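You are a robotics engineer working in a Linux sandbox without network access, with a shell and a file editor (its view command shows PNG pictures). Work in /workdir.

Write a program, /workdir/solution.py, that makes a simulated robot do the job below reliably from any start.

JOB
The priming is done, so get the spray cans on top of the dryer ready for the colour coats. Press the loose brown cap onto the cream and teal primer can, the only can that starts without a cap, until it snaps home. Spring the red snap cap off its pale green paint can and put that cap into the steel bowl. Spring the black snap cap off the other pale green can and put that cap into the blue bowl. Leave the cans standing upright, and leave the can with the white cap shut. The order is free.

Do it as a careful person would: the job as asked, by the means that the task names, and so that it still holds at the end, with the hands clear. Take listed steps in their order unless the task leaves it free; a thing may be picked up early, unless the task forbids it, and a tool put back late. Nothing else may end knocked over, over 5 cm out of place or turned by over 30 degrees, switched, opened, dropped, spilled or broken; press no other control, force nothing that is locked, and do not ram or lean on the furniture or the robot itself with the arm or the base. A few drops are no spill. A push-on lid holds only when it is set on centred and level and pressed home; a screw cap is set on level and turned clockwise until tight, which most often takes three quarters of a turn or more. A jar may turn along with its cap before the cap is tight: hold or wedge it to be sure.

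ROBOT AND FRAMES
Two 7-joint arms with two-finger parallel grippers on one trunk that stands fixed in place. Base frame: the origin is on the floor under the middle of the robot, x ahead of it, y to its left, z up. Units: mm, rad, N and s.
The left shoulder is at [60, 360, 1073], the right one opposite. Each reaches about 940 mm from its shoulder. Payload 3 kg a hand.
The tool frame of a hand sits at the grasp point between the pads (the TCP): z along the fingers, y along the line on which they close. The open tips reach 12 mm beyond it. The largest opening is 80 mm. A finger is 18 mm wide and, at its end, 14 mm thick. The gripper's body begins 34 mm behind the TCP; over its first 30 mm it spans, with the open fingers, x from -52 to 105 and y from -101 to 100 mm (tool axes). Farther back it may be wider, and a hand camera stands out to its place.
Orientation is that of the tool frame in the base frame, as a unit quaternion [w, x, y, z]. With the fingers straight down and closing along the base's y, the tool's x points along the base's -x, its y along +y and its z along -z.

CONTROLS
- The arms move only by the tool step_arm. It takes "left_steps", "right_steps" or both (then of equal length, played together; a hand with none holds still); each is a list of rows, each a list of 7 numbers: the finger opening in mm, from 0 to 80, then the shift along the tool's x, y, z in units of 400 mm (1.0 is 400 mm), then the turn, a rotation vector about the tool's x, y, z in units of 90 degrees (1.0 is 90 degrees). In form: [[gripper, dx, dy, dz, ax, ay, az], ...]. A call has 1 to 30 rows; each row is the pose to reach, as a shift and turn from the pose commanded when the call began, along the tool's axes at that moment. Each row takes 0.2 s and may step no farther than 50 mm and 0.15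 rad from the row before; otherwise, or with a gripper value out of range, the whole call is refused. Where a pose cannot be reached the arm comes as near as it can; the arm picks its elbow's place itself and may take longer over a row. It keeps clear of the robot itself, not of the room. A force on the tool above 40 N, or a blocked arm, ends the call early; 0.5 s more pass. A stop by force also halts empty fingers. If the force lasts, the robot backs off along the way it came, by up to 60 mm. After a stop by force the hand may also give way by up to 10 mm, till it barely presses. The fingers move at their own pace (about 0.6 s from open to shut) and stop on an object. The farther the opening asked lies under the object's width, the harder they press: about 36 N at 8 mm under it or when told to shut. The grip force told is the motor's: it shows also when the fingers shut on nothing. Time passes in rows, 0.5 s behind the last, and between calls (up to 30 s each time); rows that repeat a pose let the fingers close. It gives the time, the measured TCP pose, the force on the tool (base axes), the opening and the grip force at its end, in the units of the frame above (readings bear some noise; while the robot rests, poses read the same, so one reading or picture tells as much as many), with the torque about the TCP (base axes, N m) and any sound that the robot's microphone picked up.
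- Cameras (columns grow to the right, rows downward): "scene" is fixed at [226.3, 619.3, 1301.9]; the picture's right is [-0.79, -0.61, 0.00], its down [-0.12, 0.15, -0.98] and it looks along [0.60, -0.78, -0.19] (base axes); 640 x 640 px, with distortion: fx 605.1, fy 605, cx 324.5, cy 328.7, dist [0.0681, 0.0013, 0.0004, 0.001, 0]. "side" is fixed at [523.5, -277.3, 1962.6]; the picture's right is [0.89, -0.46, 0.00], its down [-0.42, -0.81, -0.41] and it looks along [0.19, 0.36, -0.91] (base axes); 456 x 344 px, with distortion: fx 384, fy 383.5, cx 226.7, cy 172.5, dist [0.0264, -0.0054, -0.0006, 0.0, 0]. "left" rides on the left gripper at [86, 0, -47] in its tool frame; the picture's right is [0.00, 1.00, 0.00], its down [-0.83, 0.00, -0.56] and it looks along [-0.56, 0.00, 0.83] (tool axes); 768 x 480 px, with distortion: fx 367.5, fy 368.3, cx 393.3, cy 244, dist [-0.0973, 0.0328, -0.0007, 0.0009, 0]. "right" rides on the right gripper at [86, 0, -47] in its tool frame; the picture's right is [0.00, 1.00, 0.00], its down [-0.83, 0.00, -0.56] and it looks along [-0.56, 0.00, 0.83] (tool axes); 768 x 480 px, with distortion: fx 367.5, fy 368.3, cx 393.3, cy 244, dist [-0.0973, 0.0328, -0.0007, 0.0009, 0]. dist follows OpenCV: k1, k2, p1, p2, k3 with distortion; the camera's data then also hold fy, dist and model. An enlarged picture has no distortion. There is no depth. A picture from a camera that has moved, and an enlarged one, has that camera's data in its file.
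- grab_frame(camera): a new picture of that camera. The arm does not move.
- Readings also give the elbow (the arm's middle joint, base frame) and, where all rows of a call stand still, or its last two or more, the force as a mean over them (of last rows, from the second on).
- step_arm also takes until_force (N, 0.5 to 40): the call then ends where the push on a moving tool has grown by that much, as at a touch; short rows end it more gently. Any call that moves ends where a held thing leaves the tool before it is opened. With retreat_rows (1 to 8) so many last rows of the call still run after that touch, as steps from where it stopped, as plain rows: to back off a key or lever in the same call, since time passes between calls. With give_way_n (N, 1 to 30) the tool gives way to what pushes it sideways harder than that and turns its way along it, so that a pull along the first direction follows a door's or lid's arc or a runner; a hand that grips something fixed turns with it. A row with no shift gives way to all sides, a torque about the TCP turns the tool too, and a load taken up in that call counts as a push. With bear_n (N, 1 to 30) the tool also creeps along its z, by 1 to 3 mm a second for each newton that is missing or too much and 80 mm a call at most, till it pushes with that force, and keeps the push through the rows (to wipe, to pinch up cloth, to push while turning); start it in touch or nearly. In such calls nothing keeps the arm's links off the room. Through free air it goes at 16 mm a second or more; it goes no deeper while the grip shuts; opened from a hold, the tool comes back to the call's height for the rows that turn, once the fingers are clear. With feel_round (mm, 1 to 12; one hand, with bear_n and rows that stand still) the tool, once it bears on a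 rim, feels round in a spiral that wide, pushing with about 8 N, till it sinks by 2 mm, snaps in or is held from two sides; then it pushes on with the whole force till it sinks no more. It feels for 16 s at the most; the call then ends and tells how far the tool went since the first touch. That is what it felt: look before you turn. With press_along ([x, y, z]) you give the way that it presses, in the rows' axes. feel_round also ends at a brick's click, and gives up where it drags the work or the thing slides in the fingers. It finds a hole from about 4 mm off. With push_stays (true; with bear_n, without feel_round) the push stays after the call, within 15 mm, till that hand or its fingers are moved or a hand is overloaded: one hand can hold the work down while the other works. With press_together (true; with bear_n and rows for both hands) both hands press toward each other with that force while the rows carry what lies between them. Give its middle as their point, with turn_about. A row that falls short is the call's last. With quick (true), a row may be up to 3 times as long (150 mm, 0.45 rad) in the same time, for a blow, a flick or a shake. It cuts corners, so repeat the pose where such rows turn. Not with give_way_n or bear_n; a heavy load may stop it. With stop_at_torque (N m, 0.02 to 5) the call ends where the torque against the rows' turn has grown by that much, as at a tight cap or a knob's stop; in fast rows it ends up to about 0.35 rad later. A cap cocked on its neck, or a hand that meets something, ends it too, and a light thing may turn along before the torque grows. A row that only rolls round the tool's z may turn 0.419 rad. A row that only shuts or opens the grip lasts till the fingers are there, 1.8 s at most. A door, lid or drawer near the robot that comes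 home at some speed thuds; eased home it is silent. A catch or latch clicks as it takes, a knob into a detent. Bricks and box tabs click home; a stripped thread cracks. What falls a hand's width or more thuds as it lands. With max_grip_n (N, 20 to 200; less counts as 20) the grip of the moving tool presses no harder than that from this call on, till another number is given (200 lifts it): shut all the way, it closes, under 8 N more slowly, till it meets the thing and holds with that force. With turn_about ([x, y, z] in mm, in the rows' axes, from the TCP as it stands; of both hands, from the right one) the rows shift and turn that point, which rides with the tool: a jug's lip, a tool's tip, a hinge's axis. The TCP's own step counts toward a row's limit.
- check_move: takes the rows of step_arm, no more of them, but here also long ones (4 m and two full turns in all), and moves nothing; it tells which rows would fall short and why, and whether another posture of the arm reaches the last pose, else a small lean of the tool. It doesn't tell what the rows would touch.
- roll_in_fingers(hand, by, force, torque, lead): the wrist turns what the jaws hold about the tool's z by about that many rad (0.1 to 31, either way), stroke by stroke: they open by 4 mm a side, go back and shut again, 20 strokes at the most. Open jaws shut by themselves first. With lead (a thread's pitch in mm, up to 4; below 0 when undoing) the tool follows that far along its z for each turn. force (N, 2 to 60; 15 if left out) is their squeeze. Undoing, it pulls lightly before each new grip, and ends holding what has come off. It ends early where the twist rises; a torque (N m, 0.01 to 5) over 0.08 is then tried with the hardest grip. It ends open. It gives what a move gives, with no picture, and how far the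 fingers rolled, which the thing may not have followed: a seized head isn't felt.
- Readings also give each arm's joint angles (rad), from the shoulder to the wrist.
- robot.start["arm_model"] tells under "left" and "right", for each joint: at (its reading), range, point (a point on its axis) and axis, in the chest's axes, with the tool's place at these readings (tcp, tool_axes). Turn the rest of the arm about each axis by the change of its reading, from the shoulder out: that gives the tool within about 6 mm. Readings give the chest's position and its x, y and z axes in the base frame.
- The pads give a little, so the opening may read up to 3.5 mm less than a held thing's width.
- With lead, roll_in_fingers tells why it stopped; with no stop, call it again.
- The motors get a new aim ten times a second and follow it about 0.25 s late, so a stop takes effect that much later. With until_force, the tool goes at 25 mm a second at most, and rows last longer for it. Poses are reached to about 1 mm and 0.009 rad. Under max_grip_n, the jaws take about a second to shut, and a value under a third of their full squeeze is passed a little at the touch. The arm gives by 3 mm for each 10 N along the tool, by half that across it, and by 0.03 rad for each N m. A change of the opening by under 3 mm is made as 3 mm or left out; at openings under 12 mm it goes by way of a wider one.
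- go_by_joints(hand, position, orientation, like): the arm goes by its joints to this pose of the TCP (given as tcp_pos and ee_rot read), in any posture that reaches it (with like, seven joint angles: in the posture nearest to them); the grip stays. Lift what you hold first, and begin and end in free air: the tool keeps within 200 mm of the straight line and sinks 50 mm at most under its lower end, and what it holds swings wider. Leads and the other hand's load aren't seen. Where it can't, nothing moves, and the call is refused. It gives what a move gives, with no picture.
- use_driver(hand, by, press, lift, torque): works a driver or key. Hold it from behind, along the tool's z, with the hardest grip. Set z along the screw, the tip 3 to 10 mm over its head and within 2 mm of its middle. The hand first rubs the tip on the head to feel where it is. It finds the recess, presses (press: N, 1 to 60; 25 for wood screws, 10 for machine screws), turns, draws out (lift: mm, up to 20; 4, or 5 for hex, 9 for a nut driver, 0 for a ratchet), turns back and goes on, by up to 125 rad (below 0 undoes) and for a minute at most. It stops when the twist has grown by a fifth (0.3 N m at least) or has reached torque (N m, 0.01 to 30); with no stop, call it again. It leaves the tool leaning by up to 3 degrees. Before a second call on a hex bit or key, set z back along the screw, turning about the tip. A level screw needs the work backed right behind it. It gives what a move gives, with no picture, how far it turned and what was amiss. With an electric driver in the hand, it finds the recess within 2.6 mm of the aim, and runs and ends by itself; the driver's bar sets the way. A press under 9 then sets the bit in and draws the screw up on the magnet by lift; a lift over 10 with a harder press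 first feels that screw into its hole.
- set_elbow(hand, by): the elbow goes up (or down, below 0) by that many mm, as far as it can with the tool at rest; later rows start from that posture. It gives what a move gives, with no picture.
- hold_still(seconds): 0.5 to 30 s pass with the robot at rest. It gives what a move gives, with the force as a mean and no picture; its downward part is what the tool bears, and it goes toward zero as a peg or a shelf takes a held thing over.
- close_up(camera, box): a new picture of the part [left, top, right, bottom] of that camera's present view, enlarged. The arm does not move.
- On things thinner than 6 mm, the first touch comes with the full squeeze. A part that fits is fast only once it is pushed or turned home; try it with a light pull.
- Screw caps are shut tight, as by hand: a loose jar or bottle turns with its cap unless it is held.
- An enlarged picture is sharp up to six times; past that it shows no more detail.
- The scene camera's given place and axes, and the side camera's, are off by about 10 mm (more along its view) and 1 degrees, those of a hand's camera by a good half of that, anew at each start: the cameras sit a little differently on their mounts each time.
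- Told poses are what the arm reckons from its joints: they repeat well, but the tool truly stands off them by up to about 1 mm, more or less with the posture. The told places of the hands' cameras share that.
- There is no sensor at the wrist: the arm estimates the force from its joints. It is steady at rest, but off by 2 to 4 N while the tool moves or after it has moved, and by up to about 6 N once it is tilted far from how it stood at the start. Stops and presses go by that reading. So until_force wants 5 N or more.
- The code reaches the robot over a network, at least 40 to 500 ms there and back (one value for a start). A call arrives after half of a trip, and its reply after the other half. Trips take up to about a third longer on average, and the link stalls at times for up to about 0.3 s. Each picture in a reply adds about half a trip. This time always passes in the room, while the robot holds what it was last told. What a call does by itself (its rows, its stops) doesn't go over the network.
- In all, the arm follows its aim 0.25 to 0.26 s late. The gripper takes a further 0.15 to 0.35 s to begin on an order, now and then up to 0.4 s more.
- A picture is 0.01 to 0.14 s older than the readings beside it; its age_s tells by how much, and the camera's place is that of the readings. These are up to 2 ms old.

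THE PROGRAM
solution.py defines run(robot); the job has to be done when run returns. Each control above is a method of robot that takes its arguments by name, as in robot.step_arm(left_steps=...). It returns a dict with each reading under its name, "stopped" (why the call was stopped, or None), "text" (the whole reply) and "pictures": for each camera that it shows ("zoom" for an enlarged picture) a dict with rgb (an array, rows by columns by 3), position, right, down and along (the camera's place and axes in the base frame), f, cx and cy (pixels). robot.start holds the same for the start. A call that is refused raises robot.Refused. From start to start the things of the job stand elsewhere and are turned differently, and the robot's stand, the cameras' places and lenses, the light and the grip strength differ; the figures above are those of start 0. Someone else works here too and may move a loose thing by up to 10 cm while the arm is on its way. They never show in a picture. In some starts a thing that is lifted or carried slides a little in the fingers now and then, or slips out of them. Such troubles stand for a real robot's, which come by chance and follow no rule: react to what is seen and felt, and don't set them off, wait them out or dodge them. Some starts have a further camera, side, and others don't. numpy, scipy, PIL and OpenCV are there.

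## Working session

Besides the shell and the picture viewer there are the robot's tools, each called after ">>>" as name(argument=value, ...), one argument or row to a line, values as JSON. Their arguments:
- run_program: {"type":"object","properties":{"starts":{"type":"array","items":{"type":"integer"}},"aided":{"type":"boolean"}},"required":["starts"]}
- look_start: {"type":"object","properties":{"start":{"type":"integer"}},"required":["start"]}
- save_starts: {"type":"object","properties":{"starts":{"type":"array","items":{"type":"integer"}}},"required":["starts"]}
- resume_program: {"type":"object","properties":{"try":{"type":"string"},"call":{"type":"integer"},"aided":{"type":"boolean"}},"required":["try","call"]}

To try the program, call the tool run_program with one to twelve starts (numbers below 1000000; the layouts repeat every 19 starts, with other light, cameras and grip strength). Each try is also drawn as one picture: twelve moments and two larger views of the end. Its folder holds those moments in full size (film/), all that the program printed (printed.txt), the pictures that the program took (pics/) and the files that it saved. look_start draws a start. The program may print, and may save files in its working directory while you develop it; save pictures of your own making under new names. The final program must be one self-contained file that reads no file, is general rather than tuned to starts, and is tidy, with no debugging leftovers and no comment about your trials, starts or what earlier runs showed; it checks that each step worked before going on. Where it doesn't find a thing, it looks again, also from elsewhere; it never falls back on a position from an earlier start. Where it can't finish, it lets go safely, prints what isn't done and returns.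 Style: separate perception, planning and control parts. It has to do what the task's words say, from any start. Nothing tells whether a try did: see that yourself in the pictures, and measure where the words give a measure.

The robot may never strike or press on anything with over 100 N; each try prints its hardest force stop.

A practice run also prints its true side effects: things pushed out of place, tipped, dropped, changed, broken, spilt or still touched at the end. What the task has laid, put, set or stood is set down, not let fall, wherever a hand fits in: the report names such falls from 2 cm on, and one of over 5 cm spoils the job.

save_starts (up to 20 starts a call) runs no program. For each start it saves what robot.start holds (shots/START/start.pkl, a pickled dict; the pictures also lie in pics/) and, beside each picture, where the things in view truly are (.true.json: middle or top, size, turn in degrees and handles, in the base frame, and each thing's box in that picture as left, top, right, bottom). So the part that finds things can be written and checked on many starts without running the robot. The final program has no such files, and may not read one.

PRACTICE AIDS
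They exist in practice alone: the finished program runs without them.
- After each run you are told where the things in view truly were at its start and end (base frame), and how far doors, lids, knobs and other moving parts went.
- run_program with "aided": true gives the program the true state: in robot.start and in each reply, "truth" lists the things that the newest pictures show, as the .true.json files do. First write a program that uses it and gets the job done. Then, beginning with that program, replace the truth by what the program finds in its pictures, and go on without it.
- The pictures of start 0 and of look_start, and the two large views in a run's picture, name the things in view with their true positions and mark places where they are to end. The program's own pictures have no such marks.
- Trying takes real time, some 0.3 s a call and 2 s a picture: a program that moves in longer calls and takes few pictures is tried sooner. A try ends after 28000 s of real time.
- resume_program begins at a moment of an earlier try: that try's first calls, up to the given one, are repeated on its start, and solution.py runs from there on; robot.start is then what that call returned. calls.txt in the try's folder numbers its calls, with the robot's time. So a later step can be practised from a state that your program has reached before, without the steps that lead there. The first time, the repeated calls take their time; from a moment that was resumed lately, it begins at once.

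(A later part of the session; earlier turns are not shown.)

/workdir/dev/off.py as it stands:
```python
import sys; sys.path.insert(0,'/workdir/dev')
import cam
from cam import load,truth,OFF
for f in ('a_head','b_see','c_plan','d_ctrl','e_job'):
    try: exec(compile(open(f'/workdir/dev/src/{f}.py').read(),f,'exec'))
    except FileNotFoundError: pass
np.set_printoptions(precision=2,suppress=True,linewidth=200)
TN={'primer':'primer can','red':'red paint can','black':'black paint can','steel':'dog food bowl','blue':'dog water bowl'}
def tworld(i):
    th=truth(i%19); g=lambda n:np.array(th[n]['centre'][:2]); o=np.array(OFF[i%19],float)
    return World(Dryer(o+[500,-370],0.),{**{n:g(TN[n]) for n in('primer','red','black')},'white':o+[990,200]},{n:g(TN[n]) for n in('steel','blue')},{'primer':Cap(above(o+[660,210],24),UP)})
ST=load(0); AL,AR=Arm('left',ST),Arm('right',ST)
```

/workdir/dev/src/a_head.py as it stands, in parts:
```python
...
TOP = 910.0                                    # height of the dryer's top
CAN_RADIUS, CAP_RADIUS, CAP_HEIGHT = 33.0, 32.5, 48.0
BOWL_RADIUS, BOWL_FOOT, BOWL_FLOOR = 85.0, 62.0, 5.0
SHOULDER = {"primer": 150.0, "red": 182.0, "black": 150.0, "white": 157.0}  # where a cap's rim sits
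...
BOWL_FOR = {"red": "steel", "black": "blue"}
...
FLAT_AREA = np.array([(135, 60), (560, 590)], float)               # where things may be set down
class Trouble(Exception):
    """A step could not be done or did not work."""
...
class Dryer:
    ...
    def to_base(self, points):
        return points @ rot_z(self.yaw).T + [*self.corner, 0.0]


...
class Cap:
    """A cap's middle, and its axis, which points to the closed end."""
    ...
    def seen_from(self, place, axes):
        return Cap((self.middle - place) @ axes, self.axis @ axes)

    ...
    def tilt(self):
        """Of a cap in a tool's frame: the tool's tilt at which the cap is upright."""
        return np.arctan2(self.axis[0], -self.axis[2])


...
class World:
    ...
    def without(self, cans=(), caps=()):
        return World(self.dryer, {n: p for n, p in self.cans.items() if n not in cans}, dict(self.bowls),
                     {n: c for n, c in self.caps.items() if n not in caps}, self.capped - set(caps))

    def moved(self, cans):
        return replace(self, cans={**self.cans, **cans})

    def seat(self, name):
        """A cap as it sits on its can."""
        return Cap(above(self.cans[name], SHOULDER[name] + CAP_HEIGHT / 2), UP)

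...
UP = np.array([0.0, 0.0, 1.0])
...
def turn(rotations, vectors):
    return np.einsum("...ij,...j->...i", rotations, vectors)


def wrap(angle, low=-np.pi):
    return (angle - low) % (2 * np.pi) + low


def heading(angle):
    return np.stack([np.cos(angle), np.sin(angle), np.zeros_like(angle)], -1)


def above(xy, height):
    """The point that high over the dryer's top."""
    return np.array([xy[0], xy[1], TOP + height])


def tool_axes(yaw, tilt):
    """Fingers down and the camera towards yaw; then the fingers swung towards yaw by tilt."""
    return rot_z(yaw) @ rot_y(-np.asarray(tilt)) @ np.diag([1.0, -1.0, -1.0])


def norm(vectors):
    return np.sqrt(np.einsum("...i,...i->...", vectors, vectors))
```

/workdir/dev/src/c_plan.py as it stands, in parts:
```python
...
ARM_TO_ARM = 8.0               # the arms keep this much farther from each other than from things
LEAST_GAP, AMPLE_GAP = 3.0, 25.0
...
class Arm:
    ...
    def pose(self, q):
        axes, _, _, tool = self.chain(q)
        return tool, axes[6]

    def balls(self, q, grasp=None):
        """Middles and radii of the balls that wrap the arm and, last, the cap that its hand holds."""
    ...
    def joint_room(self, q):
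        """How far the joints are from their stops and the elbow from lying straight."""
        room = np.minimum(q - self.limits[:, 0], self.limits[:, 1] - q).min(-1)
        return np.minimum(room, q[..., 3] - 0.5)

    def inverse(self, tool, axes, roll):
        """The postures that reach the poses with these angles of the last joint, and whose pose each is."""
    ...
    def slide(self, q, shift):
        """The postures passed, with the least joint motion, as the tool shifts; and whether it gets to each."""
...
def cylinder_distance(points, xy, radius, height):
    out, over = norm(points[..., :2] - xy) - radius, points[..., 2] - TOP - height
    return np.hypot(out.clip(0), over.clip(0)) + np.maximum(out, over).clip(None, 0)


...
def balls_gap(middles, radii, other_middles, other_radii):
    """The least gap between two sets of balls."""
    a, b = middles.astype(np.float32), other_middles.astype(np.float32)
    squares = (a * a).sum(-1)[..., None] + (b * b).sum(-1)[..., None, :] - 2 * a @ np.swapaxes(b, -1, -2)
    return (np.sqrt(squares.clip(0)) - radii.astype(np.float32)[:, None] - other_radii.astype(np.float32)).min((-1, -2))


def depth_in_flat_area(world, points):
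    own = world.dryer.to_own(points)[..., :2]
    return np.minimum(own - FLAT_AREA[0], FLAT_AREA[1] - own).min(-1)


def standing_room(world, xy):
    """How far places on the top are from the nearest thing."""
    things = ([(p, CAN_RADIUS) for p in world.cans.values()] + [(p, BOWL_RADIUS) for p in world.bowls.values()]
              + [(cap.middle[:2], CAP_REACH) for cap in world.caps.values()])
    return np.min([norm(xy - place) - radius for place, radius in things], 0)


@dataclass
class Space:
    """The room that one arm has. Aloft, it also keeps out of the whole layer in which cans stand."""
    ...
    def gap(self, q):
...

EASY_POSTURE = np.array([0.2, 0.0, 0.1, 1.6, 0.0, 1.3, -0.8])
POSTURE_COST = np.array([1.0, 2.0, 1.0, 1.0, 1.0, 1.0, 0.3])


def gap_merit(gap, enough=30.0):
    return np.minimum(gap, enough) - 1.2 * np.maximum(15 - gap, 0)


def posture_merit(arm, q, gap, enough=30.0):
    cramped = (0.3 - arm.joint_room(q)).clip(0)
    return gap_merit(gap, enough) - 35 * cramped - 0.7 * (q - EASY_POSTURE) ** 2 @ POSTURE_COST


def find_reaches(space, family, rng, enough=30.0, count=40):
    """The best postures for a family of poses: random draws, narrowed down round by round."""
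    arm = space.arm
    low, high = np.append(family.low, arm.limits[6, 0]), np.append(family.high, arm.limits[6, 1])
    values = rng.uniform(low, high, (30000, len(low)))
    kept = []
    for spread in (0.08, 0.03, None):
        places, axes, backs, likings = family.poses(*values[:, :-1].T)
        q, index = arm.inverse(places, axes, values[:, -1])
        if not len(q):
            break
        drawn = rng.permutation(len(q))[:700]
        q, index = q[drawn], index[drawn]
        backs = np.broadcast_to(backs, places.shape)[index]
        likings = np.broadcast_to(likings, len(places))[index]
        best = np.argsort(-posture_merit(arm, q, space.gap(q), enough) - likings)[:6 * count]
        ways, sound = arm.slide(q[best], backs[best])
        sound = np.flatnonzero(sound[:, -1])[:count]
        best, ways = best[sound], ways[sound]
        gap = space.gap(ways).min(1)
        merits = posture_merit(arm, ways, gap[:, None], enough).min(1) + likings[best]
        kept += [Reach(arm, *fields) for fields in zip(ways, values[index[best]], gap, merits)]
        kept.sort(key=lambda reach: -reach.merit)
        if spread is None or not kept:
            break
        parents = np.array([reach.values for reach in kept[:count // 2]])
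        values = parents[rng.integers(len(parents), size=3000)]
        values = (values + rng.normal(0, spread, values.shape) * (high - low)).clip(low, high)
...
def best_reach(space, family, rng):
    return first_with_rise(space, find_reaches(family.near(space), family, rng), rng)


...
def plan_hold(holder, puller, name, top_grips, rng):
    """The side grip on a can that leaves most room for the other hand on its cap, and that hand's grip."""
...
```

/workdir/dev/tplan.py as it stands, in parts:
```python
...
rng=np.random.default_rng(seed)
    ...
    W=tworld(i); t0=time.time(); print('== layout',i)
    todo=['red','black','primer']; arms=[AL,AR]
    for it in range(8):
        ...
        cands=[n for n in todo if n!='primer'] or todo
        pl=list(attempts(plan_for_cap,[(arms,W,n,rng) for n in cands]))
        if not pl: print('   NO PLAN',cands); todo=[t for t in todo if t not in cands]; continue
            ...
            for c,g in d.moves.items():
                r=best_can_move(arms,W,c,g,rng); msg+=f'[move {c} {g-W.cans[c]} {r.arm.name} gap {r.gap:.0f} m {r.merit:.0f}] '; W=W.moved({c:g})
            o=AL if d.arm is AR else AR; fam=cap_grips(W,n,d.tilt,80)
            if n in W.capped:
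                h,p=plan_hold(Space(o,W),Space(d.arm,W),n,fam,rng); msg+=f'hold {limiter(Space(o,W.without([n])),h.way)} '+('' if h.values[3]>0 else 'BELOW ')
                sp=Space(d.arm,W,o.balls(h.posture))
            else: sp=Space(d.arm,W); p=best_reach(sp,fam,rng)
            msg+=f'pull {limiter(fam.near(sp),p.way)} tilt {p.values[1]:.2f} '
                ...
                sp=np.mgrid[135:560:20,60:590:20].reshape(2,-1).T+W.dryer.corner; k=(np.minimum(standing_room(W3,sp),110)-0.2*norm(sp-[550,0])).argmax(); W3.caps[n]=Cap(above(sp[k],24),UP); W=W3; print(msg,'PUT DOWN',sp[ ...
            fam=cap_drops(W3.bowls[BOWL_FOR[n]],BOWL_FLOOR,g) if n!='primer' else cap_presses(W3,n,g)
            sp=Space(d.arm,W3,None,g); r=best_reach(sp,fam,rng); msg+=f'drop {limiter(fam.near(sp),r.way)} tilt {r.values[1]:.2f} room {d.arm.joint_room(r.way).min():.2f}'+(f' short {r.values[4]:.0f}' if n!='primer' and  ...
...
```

```bash
cd /workdir; python - <<'E'
s=open('dev/src/c_plan.py').read()
a=s.index('@dataclass\nclass Reach:')
s=s[:a]+'''EASY_POSTURE = np.array([0.2, 0.0, 0.1, 1.6, 0.0, 1.3, -0.8])
POSTURE_COST = np.array([1.0, 2.0, 1.0, 1.0, 1.0, 1.0, 0.3])


def gap_merit(gap, enough=30.0):
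    """Merits are reckoned in mm of gap: a narrow gap counts double, and more than enough counts nothing."""
    return np.minimum(gap, enough) - 1.2 * np.maximum(15 - gap, 0)


def posture_merit(arm, q, gap, enough=30.0):
    cramped = (0.3 - arm.joint_room(q)).clip(0)
    return gap_merit(gap, enough) - 35 * cramped - 0.7 * (q - EASY_POSTURE) ** 2 @ POSTURE_COST


@dataclass
class Reach:
    """A working posture and the two straight ways that lead to it: from a gate aloft, and on from an entry."""
    arm: Arm
    way: np.ndarray            # postures from the working one back to the entry
    values: np.ndarray         # the pose's parameters in its family
    gap: float
    merit: float
    rise: np.ndarray = None    # postures from the entry back to the gate

    @property
    def posture(self):
        return self.way[0]

    @property
    def entry(self):
        return self.way[-1]

    @property
    def gate(self):
        return self.rise[-1]

    @property
    def ease(self):
        return posture_merit(self.arm, self.way, self.gap).min()

    def swept(self):
        middles, radii = self.arm.balls(self.way[::2])
        return middles.reshape(-1, 3), np.tile(radii, len(middles))


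def distinct(reaches, count, apart):
    """The best reaches whose postures lie that far apart."""
    chosen = []
    for reach in sorted(reaches, key=lambda reach: -reach.merit):
        if len(chosen) < count and all(norm(reach.posture - other.posture) > apart for other in chosen):
            chosen.append(reach)
    return chosen


@dataclass
class Family:
    """Tool poses that would do for a step. poses(values) gives places, axes, the ways back, and merits."""
    title: str
    low: tuple
    high: tuple
    poses: object
    cans: tuple = ()           # the cans and caps that the hand is meant to come close to
    caps: tuple = ()
    enough: float = 30.0

    def near(self, space):
        return replace(space, world=space.world.without(self.cans, self.caps), grasp=None)


GRIP_DEPTH = 12.0              # the tool's point lies this far under the top of an upright cap that it grips
PALM_ROOM = 28.0               # and the cap may reach this far behind it
STEEPEST_GRIP = 0.8
CAN_AHEAD = 3.0                # a can's axis lies this far beyond the tool's point in a side grip
OVER_CAP, BEFORE_CAN, OVER_BOWL = 66.0, 90.0, 75.0     # lengths of the straight ways in
HOLD_REACH = 870.0             # a can this near to its shoulder is easy for a hand to hold


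def usual_grasp(tilt):
    """Where a cap is to lie in the tool's frame: gripped near the end that faces the palm, and clear of the palm."""
    axis = np.stack([np.sin(tilt), 0 * tilt, -np.cos(tilt)], -1)
    along = (CAP_HEIGHT / 2 - GRIP_DEPTH) * np.clip(3 * np.cos(tilt), -1, 1)
    behind = CAP_HEIGHT / 2 * abs(np.cos(tilt)) - along * np.cos(tilt) + CAP_RADIUS * abs(np.sin(tilt))
    return Cap(np.multiply.outer(np.maximum(behind - PALM_ROOM, 0), UP) - np.expand_dims(along, -1) * axis, axis)


def cap_grips(world, name, tilt, urge=60.0):
    """Grips across a cap's diameter, best liked when the cap would be upright at that tilt of the tool."""
    cap = world.cap(name)

    def poses(yaw, swing):
        if abs(cap.axis[2]) < 0.7:
            yaw = np.arctan2(cap.axis[1], cap.axis[0]) + np.pi * (yaw > 0)
        axes = tool_axes(yaw, swing)
        held = np.arctan2(axes[..., 0] @ cap.axis, -axes[..., 2] @ cap.axis)
        return cap.middle - turn(axes, usual_grasp(held).middle), axes, OVER_CAP * UP, -urge * abs(wrap(held - tilt))
    return Family(f"the {name} can's cap", (-np.pi, -STEEPEST_GRIP), (np.pi, STEEPEST_GRIP), poses,
                  cans=(name,) * (name in world.capped), caps=(name,))


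def side_grips(arm, world, name):
    """Level grips round a can's body, with the camera above."""
    xy = world.cans[name]

    def poses(yaw, dip, height):
        places = above(xy, 0) + height[:, None] * UP - CAN_AHEAD * heading(yaw)
        return places, tool_axes(yaw, np.pi / 2 - dip), -BEFORE_CAN * heading(yaw), -20 * dip
    bearing = arm.bearing(xy)
    return Family(f"the {name} can's side", (bearing - 1.8, 0.0, 75.0), (bearing + 1.8, 0.1, SHOULDER[name] - 20),
                  poses, cans=(name,))


def cap_drops(title, xy, floor, grasp=None, urge=15.0):
    """Poses that stand a held cap near xy on a floor of that height or, if need be, just short of it."""
    def poses(yaw, tilt, x, y, short):
        held = grasp or usual_grasp(tilt.clip(-STEEPEST_GRIP, STEEPEST_GRIP))
        lean = abs(wrap(tilt - np.arctan2(held.axis[..., 0], -held.axis[..., 2])))
        off = 24 * np.stack([x, y, 0 * x], -1) / np.maximum(1, np.hypot(x, y))[:, None]
        height = CAP_HEIGHT / 2 * abs(np.cos(lean)) + CAP_RADIUS * np.sin(lean) + short.clip(0)
        axes = tool_axes(yaw, tilt)
        places = above(xy, floor) + off + height[:, None] * UP - turn(axes, held.middle)
        fall = 0.9 * short.clip(0) + 5 * (height - CAP_HEIGHT / 2 - 17).clip(0)
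        return places, axes, OVER_BOWL * UP, -0.15 * norm(off) - urge * lean - fall - 4 * abs(tilt - 0.2)
    return Family(title, (-np.pi, -0.9, -1.0, -1.0, -10.0), (np.pi, 0.95, 1.0, 1.0, 14.0), poses)


def cap_presses(world, name, grasp=None):
    """Poses that have a held cap level on its can."""
    def poses(yaw, tilt):
        axes = tool_axes(yaw, tilt)
        places = world.seat(name).middle - turn(axes, (grasp or usual_grasp(tilt)).middle)
        return places, axes, OVER_CAP * UP, -3 * abs(tilt - 0.25)
    tilts = (grasp.tilt, grasp.tilt) if grasp else (-0.2, STEEPEST_GRIP)
    return Family(f"the {name} can's top", (-np.pi, tilts[0]), (np.pi, tilts[1]), poses, cans=(name,))


def deliveries(world, name, grasp=None):
    """Poses that have a cap at its goal. With no grasp given, each has the grasp that suits it."""
    if name in BOWL_FOR:
        return cap_drops(f"the {BOWL_FOR[name]} bowl", world.bowls[BOWL_FOR[name]], BOWL_FLOOR, grasp)
    return cap_presses(world, name, grasp)


def waiting_places(world, tilt):
    """Poses aloft over the dryer, for a hand that carries a cap."""
    def poses(x, y, height, yaw, swing):
        places = world.dryer.to_base(np.stack([x, y, TOP + height], -1))
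        return places, tool_axes(yaw, swing), UP, -0.1 * height - 10 * abs(swing - tilt)
    return Family("a place to wait", (*FLAT_AREA[0], 290.0, -np.pi, -0.5), (*FLAT_AREA[1], 400.0, np.pi, 0.9), poses,
                  enough=60.0)


def spots_for_can(world, name):
    """The places near a can to which it can be carried in a straight line, nearest first."""
    offsets = np.mgrid[-180:181:12, -180:181:12].reshape(2, -1).T.astype(float)
    spots = world.cans[name] + offsets[np.argsort(norm(offsets))]
    room = standing_room(world.without([name]), np.linspace(world.cans[name], spots, 12)) - CAN_RADIUS
    clear = (room >= np.minimum(room[0], 15)).all(0) & (room[-1] >= np.minimum(room[0], 25))
    flat = depth_in_flat_area(world, np.column_stack([spots, 0 * spots[:, 0]]))
    return spots[clear & (flat >= min(flat[0], 0))]


def spot_for_cap(world):
    """A free place on the top that both hands reach."""
    own = np.mgrid[FLAT_AREA[0, 0]:FLAT_AREA[1, 0]:15, FLAT_AREA[0, 1]:FLAT_AREA[1, 1]:15, 0:1].reshape(3, -1).T
    spots = world.dryer.to_base(own)[:, :2]
    return spots[(np.minimum(standing_room(world, spots), 130) - 0.2 * norm(spots - [550, 0])).argmax()]


def moving_cost(length):
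    return 0.06 * length + 4 * (length > 0)


def clear_the_way(reach, world, cans, capped, spot_cost):
    """For each of these cans the nearest place where it is out of the reach's way; and what is left of its merit."""
    middles, radii = reach.swept()
    low = middles[:, 2] - radii < TOP + 260
    moves, merit = {}, reach.merit
    for can in cans:
        spots = spots_for_can(world.moved(moves), can)
        gaps = np.min([cylinder_distance(middles[low], spots[:, None], radius, height) - radii[low]
                       for radius, height in can_cylinders(can, can in capped)], (0, 2))
        lengths = norm(spots - world.cans[can])
        costs = gap_merit(reach.gap, 24) - gap_merit(gaps, min(reach.gap, 24)) + moving_cost(lengths)
        best = (costs + spot_cost(can, spots)).argmin()
        merit -= costs[best]
        if lengths[best] > 0:
            moves[can] = spots[best]
    return moves, merit - sum(spot_cost(can, xy) for can, xy in world.moved(moves).cans.items())


def attempts(function, argument_lists):
    """The results of those calls that meet no trouble."""
    for arguments in argument_lists:
        try:
            yield function(*arguments)
        except Trouble:
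            continue


def best_of(options):
    return max(options, key=lambda option: option.merit, default=None)


@dataclass
class Plan:
    """How to get on with a cap: where cans have to go first, and which arm then takes it at which tilt."""
    name: str
    moves: dict
    arm: Arm
    tilt: float
    merit: float
    to_goal: bool = True       # if not, that arm only puts the cap down, to be picked up again


class Planner:
    """Searches for postures by random draws. What did well for a family is drawn again in later searches."""

    def __init__(self, arms):
        self.arms = arms
        self.rng = np.random.default_rng(0)
        self.favourites = {}

    def other(self, arm):
        return self.arms[arm is self.arms[0]]

    def remember(self, family, reaches):
        for reach in reaches:
            self.favourites.setdefault((reach.arm.name, family.title), []).append(reach.values)

    def reaches(self, space, family):
        """Good postures for a family of poses, best first."""
        arm, space = space.arm, family.near(space)
        low, high = np.append(family.low, arm.limits[6, 0]), np.append(family.high, arm.limits[6, 1])
        parents = self.favourites.get((arm.name, family.title), [])[-100:]
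        found = self._try(space, family, self.rng.uniform(low, high, (30000, len(low))))
        found += self._try(space, family, np.clip(parents, low, high)) if parents else []
        for spread in (0.06, 0.02):
            parents = np.array([reach.values for reach in distinct(found, 12, 0.25)])
            if len(parents):
                values = parents[self.rng.integers(len(parents), size=2000)]
                values += self.rng.normal(0, spread, values.shape) * (high - low)
                found += self._try(space, family, values.clip(low, high))
        found = distinct([reach for reach in found if reach.gap >= LEAST_GAP], 80, 0.1)
        self.remember(family, distinct(found, 5, 0.5))
        return found

    def _try(self, space, family, values):
        arm = space.arm
        places, axes, backs, likings = family.poses(*values[:, :-1].T)
        backs, likings = np.broadcast_to(backs, places.shape), np.broadcast_to(likings, len(places))
        q, index = arm.inverse(places, axes, values[:, -1])
        drawn = np.argsort(self.rng.normal(0, 10, len(q)) - posture_merit(arm, q, 0) - likings[index])[:600]
        q, index = q[drawn], index[drawn]
        if not len(q):
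            return []
        best = np.argsort(-posture_merit(arm, q, space.gap(q), family.enough) - likings[index])[:160]
        ways, sound = arm.slide(q[best], backs[index[best]])
        sound = np.flatnonzero(sound[:, -1])[:50]
        ways, index = ways[sound], index[best[sound]]
        gaps = space.gap(ways).min(1)
        merits = posture_merit(arm, ways, gaps[:, None], family.enough).min(1) + likings[index]
        return [Reach(arm, *fields) for fields in zip(ways, values[index], gaps, merits)]

    def rise(self, space, entry):
        """The postures of a straight way from an entry to where the arm may swing freely, or None."""
        arm = space.arm
        homeward = -heading(arm.bearing(arm.pose(entry)[0]))
        aims = UP + self.rng.uniform(-0.3, 1.5, (24, 1)) * homeward + self.rng.normal(0, 0.3, (24, 3))
        aims[0] = UP
        ways, sound = arm.slide(np.tile(entry, (len(aims), 1)), 360 * aims / norm(aims)[:, None])
        gaps = space.gap(ways)
        least = np.minimum.accumulate(gaps, 1)
        fit = sound & (least >= LEAST_GAP) & (replace(space, aloft=True).gap(ways) >= AMPLE_GAP)
        passed = np.arange(ways.shape[1])
        merit = posture_merit(arm, ways, least) - 0.4 * passed + 0.3 * np.minimum(gaps, 40).cumsum(1) / (passed + 1)
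        way, length = np.unravel_index(np.where(fit, merit, -np.inf).argmax(), fit.shape)
        return ways[way, :length + 1] if fit.any() else None

    def _with_rise(self, space, family, reaches):
        for reach in distinct(reaches, 8, 0.25):
            reach.rise = self.rise(space, reach.entry)
            if reach.rise is not None:
                self.remember(family, [reach])
                return reach
        raise Trouble(f"the {space.arm.name} hand has no way to {family.title}")

    def reach(self, space, family):
        return self._with_rise(space, family, self.reaches(space, family))

    def hold(self, holder, name, top_grips):
        """The side grip on a can that leaves most room for the other hand on its cap, and that hand's grip."""
        puller = Space(self.other(holder.arm), holder.world)
        grips = side_grips(holder.arm, holder.world, name)
        holds, pulls = self.reaches(holder, grips), self.reaches(puller, top_grips)
        if not pulls:
            raise Trouble(f"the {puller.arm.name} hand has no way to {top_grips.title}")
        pull_balls = puller.arm.balls(np.array([pull.way[[0, -1]] for pull in pulls]))
        pull_merits = np.array([pull.merit for pull in pulls])
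        for hold in holds:
            between = balls_gap(*pull_balls, *holder.arm.balls(hold.posture)).min(1) - ARM_TO_ARM
            hold.merit += (pull_merits + gap_merit(between)).max()
        hold = self._with_rise(holder, grips, holds)
        return hold, self.reach(replace(puller, other=holder.arm.balls(hold.posture)), top_grips)

    def can_move(self, space, name, goal):
        """The side grip with which a can is best carried to goal, and from which the hand gets away there."""
        arm, grips = space.arm, side_grips(space.arm, space.world, name)
        reaches = self.reaches(space, grips)
        if reaches:
            carry = np.append(goal - space.world.cans[name], 0)
            carries, carried = arm.slide(np.array([reach.posture for reach in reaches]), carry)
            backs, backed = arm.slide(carries[:, -1], -BEFORE_CAN * heading(np.array([r.values[0] for r in reaches])))
            passed = np.hstack([carries, backs])
            gaps = grips.near(space).gap(passed)
            merits = np.minimum(posture_merit(arm, passed, gaps).min(1), [reach.merit for reach in reaches])
            sound = carried[:, -1] & backed[:, -1] & (gaps.min(1) >= LEAST_GAP)
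            there = replace(space, world=space.world.moved({name: goal}))
            for k in [k for k in np.argsort(-merits) if sound[k]][:16:2]:
                if self.rise(there, backs[k, -1]) is not None:
                    return self._with_rise(space, grips, [replace(reaches[k], merit=merits[k])])
        raise Trouble(f"the {arm.name} hand cannot move the {name} can")

    def best_can_move(self, world, name, goal):
        best = best_of(attempts(self.can_move, [(Space(arm, world), name, goal) for arm in self.arms]))
        if best is None:
            raise Trouble(f"no hand can move the {name} can")
        return best

    def _ways_through(self, name, arm, family, world, then, spot_cost=lambda can, spots: 0.0):
        """Plans for a family of poses in the world as it will then be, with cans moved if they stand in the way."""
        then = then.without(family.cans)
        movable = [can for can in ("red", "black", "primer") if can in then.cans]
        plans = []
        for cans in [[]] + [[can] for can in movable] + [movable]:
            options = []
            for reach in distinct(self.reaches(Space(arm, then.without(cans)), family), 8, 0.25):
                moves, merit = clear_the_way(reach, world, cans, then.capped, spot_cost)
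                options += [Plan(name, moves, arm, reach.values[1], merit)] if moves or not cans else []
            plans += [best_of(options)] if options else []
            if not cans and plans and plans[0].merit > 15:
                break
        return plans

    def _rehearse(self, plan, world, urge):
        """The plan with the tilt and the merit that come out when all its moves and grips are worked through."""
        eases, cost = [], 0.0
        for can, goal in plan.moves.items():
            eases.append(self.best_can_move(world, can, goal).merit)
            cost += moving_cost(norm(goal - world.cans[can]))
            world = world.moved({can: goal})
        grips = cap_grips(world, plan.name, plan.tilt, urge)
        if plan.name in world.capped:
            hold, grip = self.hold(Space(self.other(plan.arm), world), plan.name, grips)
            eases.append(hold.ease)
        else:
            grip = self.reach(Space(plan.arm, world), grips)
        grasp = world.cap(plan.name).seen_from(*plan.arm.pose(grip.posture))
        merit = plan.merit
        if plan.to_goal:
            space = Space(plan.arm, world.without(caps=[plan.name]), grasp=grasp)
            merit = self.reach(space, deliveries(world, plan.name, grasp)).merit - cost
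        return replace(plan, tilt=grasp.tilt, merit=merit - sum(max(0.0, 16 - ease) for ease in eases + [grip.ease]))

    def _best_rehearsed(self, plans, world, best=None):
        for plan in sorted(plans, key=lambda plan: -plan.merit)[:8]:
            for urge in (60.0, 8.0):
                if plan.merit < (best.merit + 3 if best else -60):
                    return best
                best = best_of([*attempts(self._rehearse, [(plan, world, urge)]), *filter(None, [best])])
        return best

    def plan(self, world, name):
        """The best plan for bringing a cap to its bowl or onto its can, or at least off its can."""
        plans = []
        for arm in self.arms:
            def too_far(can, spots):
                beyond = (norm(spots - self.other(arm).shoulder[:2]) - HOLD_REACH).clip(0)
                return 0.5 * beyond if can == name and name in world.capped else 0.0
            plans += self._ways_through(name, arm, deliveries(world, name), world, world.without(caps=[name]), too_far)
        first, best = best_of(plans), self._best_rehearsed(plans, world)
        if first and name in world.capped and (best is None or best.merit < first.merit - 15):
            plans = []
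            for holder in self.arms:
                for way in self._ways_through(name, holder, side_grips(holder, world, name), world, world):
                    merit = first.merit - max(0.0, 24 - way.merit)
                    plans += [Plan(name, way.moves, self.other(holder), first.tilt, merit),
                              Plan(name, way.moves, self.other(holder), 0.2, merit - 12, to_goal=False)]
            best = self._best_rehearsed(plans, world, best)
        if best is None:
            raise Trouble(f"there is no way to get on with the {name} can's cap")
        return best


'''
open('dev/src/c_plan.py','w').write(s)
s=open('dev/tplan.py').read()
s=s.replace('arms=[AL,AR]','P=Planner([AL,AR]); P.rng=rng').replace("attempts(plan_for_cap,[(arms,W,n,rng) for n in cands])","attempts(P.plan,[(W,n) for n in cands])").replace('best_can_move(arms,W,c,g,rng)','P.best_can_move(W,c,g)').replace('d.tilt,80)','d.tilt)').replace('plan_hold(Space(o,W),Space(d.arm,W),n,fam,rng)','P.hold(Space(o,W),n,fam)').replace("+('' if h.values[3]>0 else 'BELOW ')","").replace('best_reach(sp,fam,rng)','P.reach(sp,fam)').replace("fam=cap_drops(W3.bowls[BOWL_FOR[n]],BOWL_FLOOR,g) if n!='primer' else cap_presses(W3,n,g)","fam=deliveries(W3,n,g)")
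open('dev/tplan.py','w').write(s)
E
export OMP_NUM_THREADS=1 OPENBLAS_NUM_THREADS=1; (python dev/tplan.py "range(0,19,2)" > /tmp/a.txt 2>&1 &  python dev/tplan.py "range(1,19,2)" > /tmp/b.txt 2>&1; wait); cat /tmp/a.txt /tmp/b.txt
```

```text
== layout 0
   black left tilt -0.38 merit 11 hold 31 pull 15arm tilt -0.38 drop 24 tilt -0.57 room 0.34 short 1
   red right tilt -0.55 merit 6 [move red [-48. -60.] right gap 31 m 26] hold 33 pull 26 tilt -0.53 drop 23 tilt -0.56 room 0.30
   primer left tilt 0.65 merit 27 pull 24 tilt 0.65 drop 30 tilt 0.65 room 0.48
   time 14.9
== layout 2
   black right tilt 0.16 merit 23 hold 33 pull 30 tilt 0.16 drop 25 tilt 0.16 room 0.71
   red right tilt 0.40 merit 17 [move red [-12.  36.] right gap 42 m 28] hold 33 pull 19 tilt 0.41 drop 26 tilt 0.40 room 0.51
   primer left tilt 0.25 merit 30 pull 22 tilt 0.25 drop 30 tilt 0.25 room 1.04
   time 16.8
== layout 4
   red right tilt 0.24 merit 25 hold 40 pull 30 tilt 0.24 drop 27 tilt 0.20 room 0.83
   black left tilt 0.41 merit 7 [move black [-84.  48.] right gap 25 m 21] hold 38 pull 31 tilt 0.41 drop 22 tilt 0.41 room 0.30
   primer left tilt 0.26 merit 28 pull 16 tilt 0.26 drop 30 tilt 0.26 room 0.87
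   time 16.3
== layout 6
   red right tilt -0.24 merit 20 hold 36 pull 32 tilt -0.24 drop 26 tilt -0.22 room 0.31
   black left tilt -0.64 merit -16 [move black [-36. -60.] left gap 45 m 28] [move primer [-24.  36.] right gap 18 m 12] hold 53 pull 30 tilt -0.64 drop 15 tilt -0.64 room 0.25
   primer left tilt 0.24 merit 30 pull 21 tilt 0.24 drop 47 tilt 0.24 room 1.04
   time 47.2
== layout 8
   red right tilt 0.30 merit 23 hold 33 pull 37 tilt 0.30 drop 28 tilt 0.19 room 0.49
   black right tilt -0.68 merit -10 [move black [-36.  48.] left gap 31 m 27] hold 57 pull 19 tilt -0.68 drop 15 tilt -0.68 room 0.26 short 5
   primer left tilt 0.25 merit 29 pull 22 tilt 0.26 drop 56 tilt 0.26 room 0.74
   time 22.5
== layout 10
   red right tilt 0.19 merit 26 hold 41 pull 33 tilt 0.19 drop 27 tilt 0.21 room 1.06
   black right tilt -0.63 merit 7 hold 40 pull 26 tilt -0.63 drop 16 tilt -0.62 room 0.29
   primer left tilt -0.13 merit 28 pull 22 tilt -0.13 drop 30 tilt -0.13 room 0.99
   time 16.1
== layout 12
   black right tilt -0.61 merit 14 hold 25 pull 25 tilt -0.61 drop 22 tilt -0.52 room 0.30
   red right tilt -0.59 merit 12 hold 32 pull 25 tilt -0.59 drop 20 tilt -0.59 room 0.29
   NO PLAN ['primer']
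   time 12.2
== layout 14
   red right tilt 0.22 merit 24 hold 51 pull 37 tilt 0.22 drop 27 tilt 0.17 room 0.58
   black left tilt 0.12 merit 23 hold 35 pull 20 tilt 0.12 drop 25 tilt 0.12 room 0.49
   primer left tilt 0.26 merit 26 pull 15 tilt 0.28 drop 40 tilt 0.28 room 0.73
   time 12.4
== layout 16
   red right tilt -0.53 merit 17 hold 30 pull 28 tilt -0.53 drop 25 tilt -0.50 room 0.31
   black right tilt 0.06 merit -15 [move red [  0. -60.] left gap 50 m 27] [move black [-12.  36.] right gap 51 m 27] hold 30 pull 28 tilt 0.06 drop 20 tilt -0.68 room 0.25
   primer left tilt 0.04 merit 17 pull 11 tilt 0.04 drop 31 tilt 0.04 room 0.40
   time 29.9
== layout 18
   red right tilt -0.46 merit 15 [move red [-12.  12.] right gap 30 m 28] hold 31 pull 19 tilt -0.47 drop 29 tilt -0.16 room 0.35
   black left tilt -0.57 merit 5 [move primer [-36.   0.] right gap 42 m 27] hold 34 pull 21 tilt -0.57 drop 18 tilt -0.58 room 0.33
   primer left tilt 0.26 merit 30 pull 18 tilt 0.26 drop 43 tilt 0.26 room 1.01
   time 25.5
== layout 1
   red right tilt 0.19 merit 26 hold 36 pull 40 tilt 0.19 drop 26 tilt 0.18 room 1.03
   black left tilt 0.56 merit 9 hold 18primer pull 22 tilt 0.55 drop 18 tilt 0.59 room 0.28
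   primer left tilt -0.00 merit 25 pull 14 tilt -0.00 drop 52 tilt -0.00 room 0.84
   time 15.8
== layout 3
   red right tilt -0.49 merit 10 [move red [-48. -24.] right gap 31 m 26] hold 29 pull 27 tilt -0.49 drop 24 tilt -0.49 room 0.33
   black left tilt -0.13 merit 8 hold 32 pull 21 tilt -0.14 drop 23 tilt 0.51 room 0.28
   primer left tilt 0.29 merit 29 pull 22 tilt 0.29 drop 62 tilt 0.29 room 0.53
   time 17.7
== layout 5
   black right tilt 0.03 merit 1 [move red [ 0. 72.] right gap 52 m 28] hold 29 pull 15arm tilt 0.03  PUT DOWN [ 585. -170.]
   red right tilt -0.55 merit 12 hold 31 pull 29 tilt -0.55 drop 19 tilt -0.54 room 0.30
   black left tilt 0.33 merit 12 [move red [-12. -48.] right gap 52 m 28] pull 22 tilt 0.33 drop 23 tilt 0.35 room 0.31
   primer left tilt 0.25 merit 30 pull 22 tilt 0.25 drop 31 tilt 0.25 room 0.89
   time 63.3
== layout 7
   red right tilt -0.59 merit 15 hold 29 pull 25 tilt -0.59 drop 23 tilt -0.57 room 0.29
   black left tilt -0.52 merit -1 [move red [ 60. -84.] left gap 52 m 27] hold 51 pull 18arm tilt -0.51 drop 20 tilt -0.53 room 0.29
   primer left tilt 0.26 merit 22 pull 15 tilt 0.24 drop 30 tilt 0.24 room 0.19
   time 25.5
== layout 9
   red right tilt -0.51 merit 14 hold 18 pull 28 tilt -0.51 drop 29 tilt -0.22 room 0.55
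   black left tilt -0.44 merit 13 hold 32 pull 33 tilt -0.44 drop 20 tilt -0.42 room 0.29
   primer left tilt 0.25 merit 29 pull 15 tilt 0.25 drop 44 tilt 0.25 room 1.05
   time 14.9
== layout 11
   black right tilt -0.46 merit 4 [move black [-24. -84.] left gap 52 m 27] hold 33 pull 31 tilt -0.46 drop 21 tilt -0.50 room 0.31
   NO PLAN ['red']
   primer left tilt 0.25 merit 26 pull 15 tilt 0.25 drop 64 tilt 0.25 room 0.76
   time 31.7
== layout 13
   red left tilt 0.33 merit 23 hold 31 pull 30 tilt 0.33 drop 26 tilt 0.33 room 0.43
   black right tilt -0.61 merit -3 [move red [-24.  84.] right gap 35 m 14] hold 29 pull 19 tilt -0.61 drop 18 tilt -0.62 room 0.29 short 1
   primer left tilt 0.27 merit 29 pull 22 tilt 0.27 drop 31 tilt 0.27 room 0.81
   time 26.3
== layout 15
   red right tilt 0.34 merit 22 hold 31 pull 22 tilt 0.34 drop 27 tilt 0.35 room 0.35 short 1
   black right tilt -0.31 merit 18 hold 30 pull 18arm tilt -0.31 drop 24 tilt -0.30 room 0.35
   primer left tilt 0.75 merit 27 pull 22 tilt 0.74 drop 30 tilt 0.74 room 0.35
   time 10.7
== layout 17
   red right tilt 0.14 merit 25 hold 31 pull 22 tilt 0.15 drop 27 tilt 0.19 room 0.52
   black right tilt -0.40 merit 16 hold 38 pull 33 tilt -0.40 drop 22 tilt -0.39 room 0.31
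   primer left tilt 0.26 merit 29 pull 22 tilt 0.26 drop 31 tilt 0.26 room 0.61
   time 10.7
```

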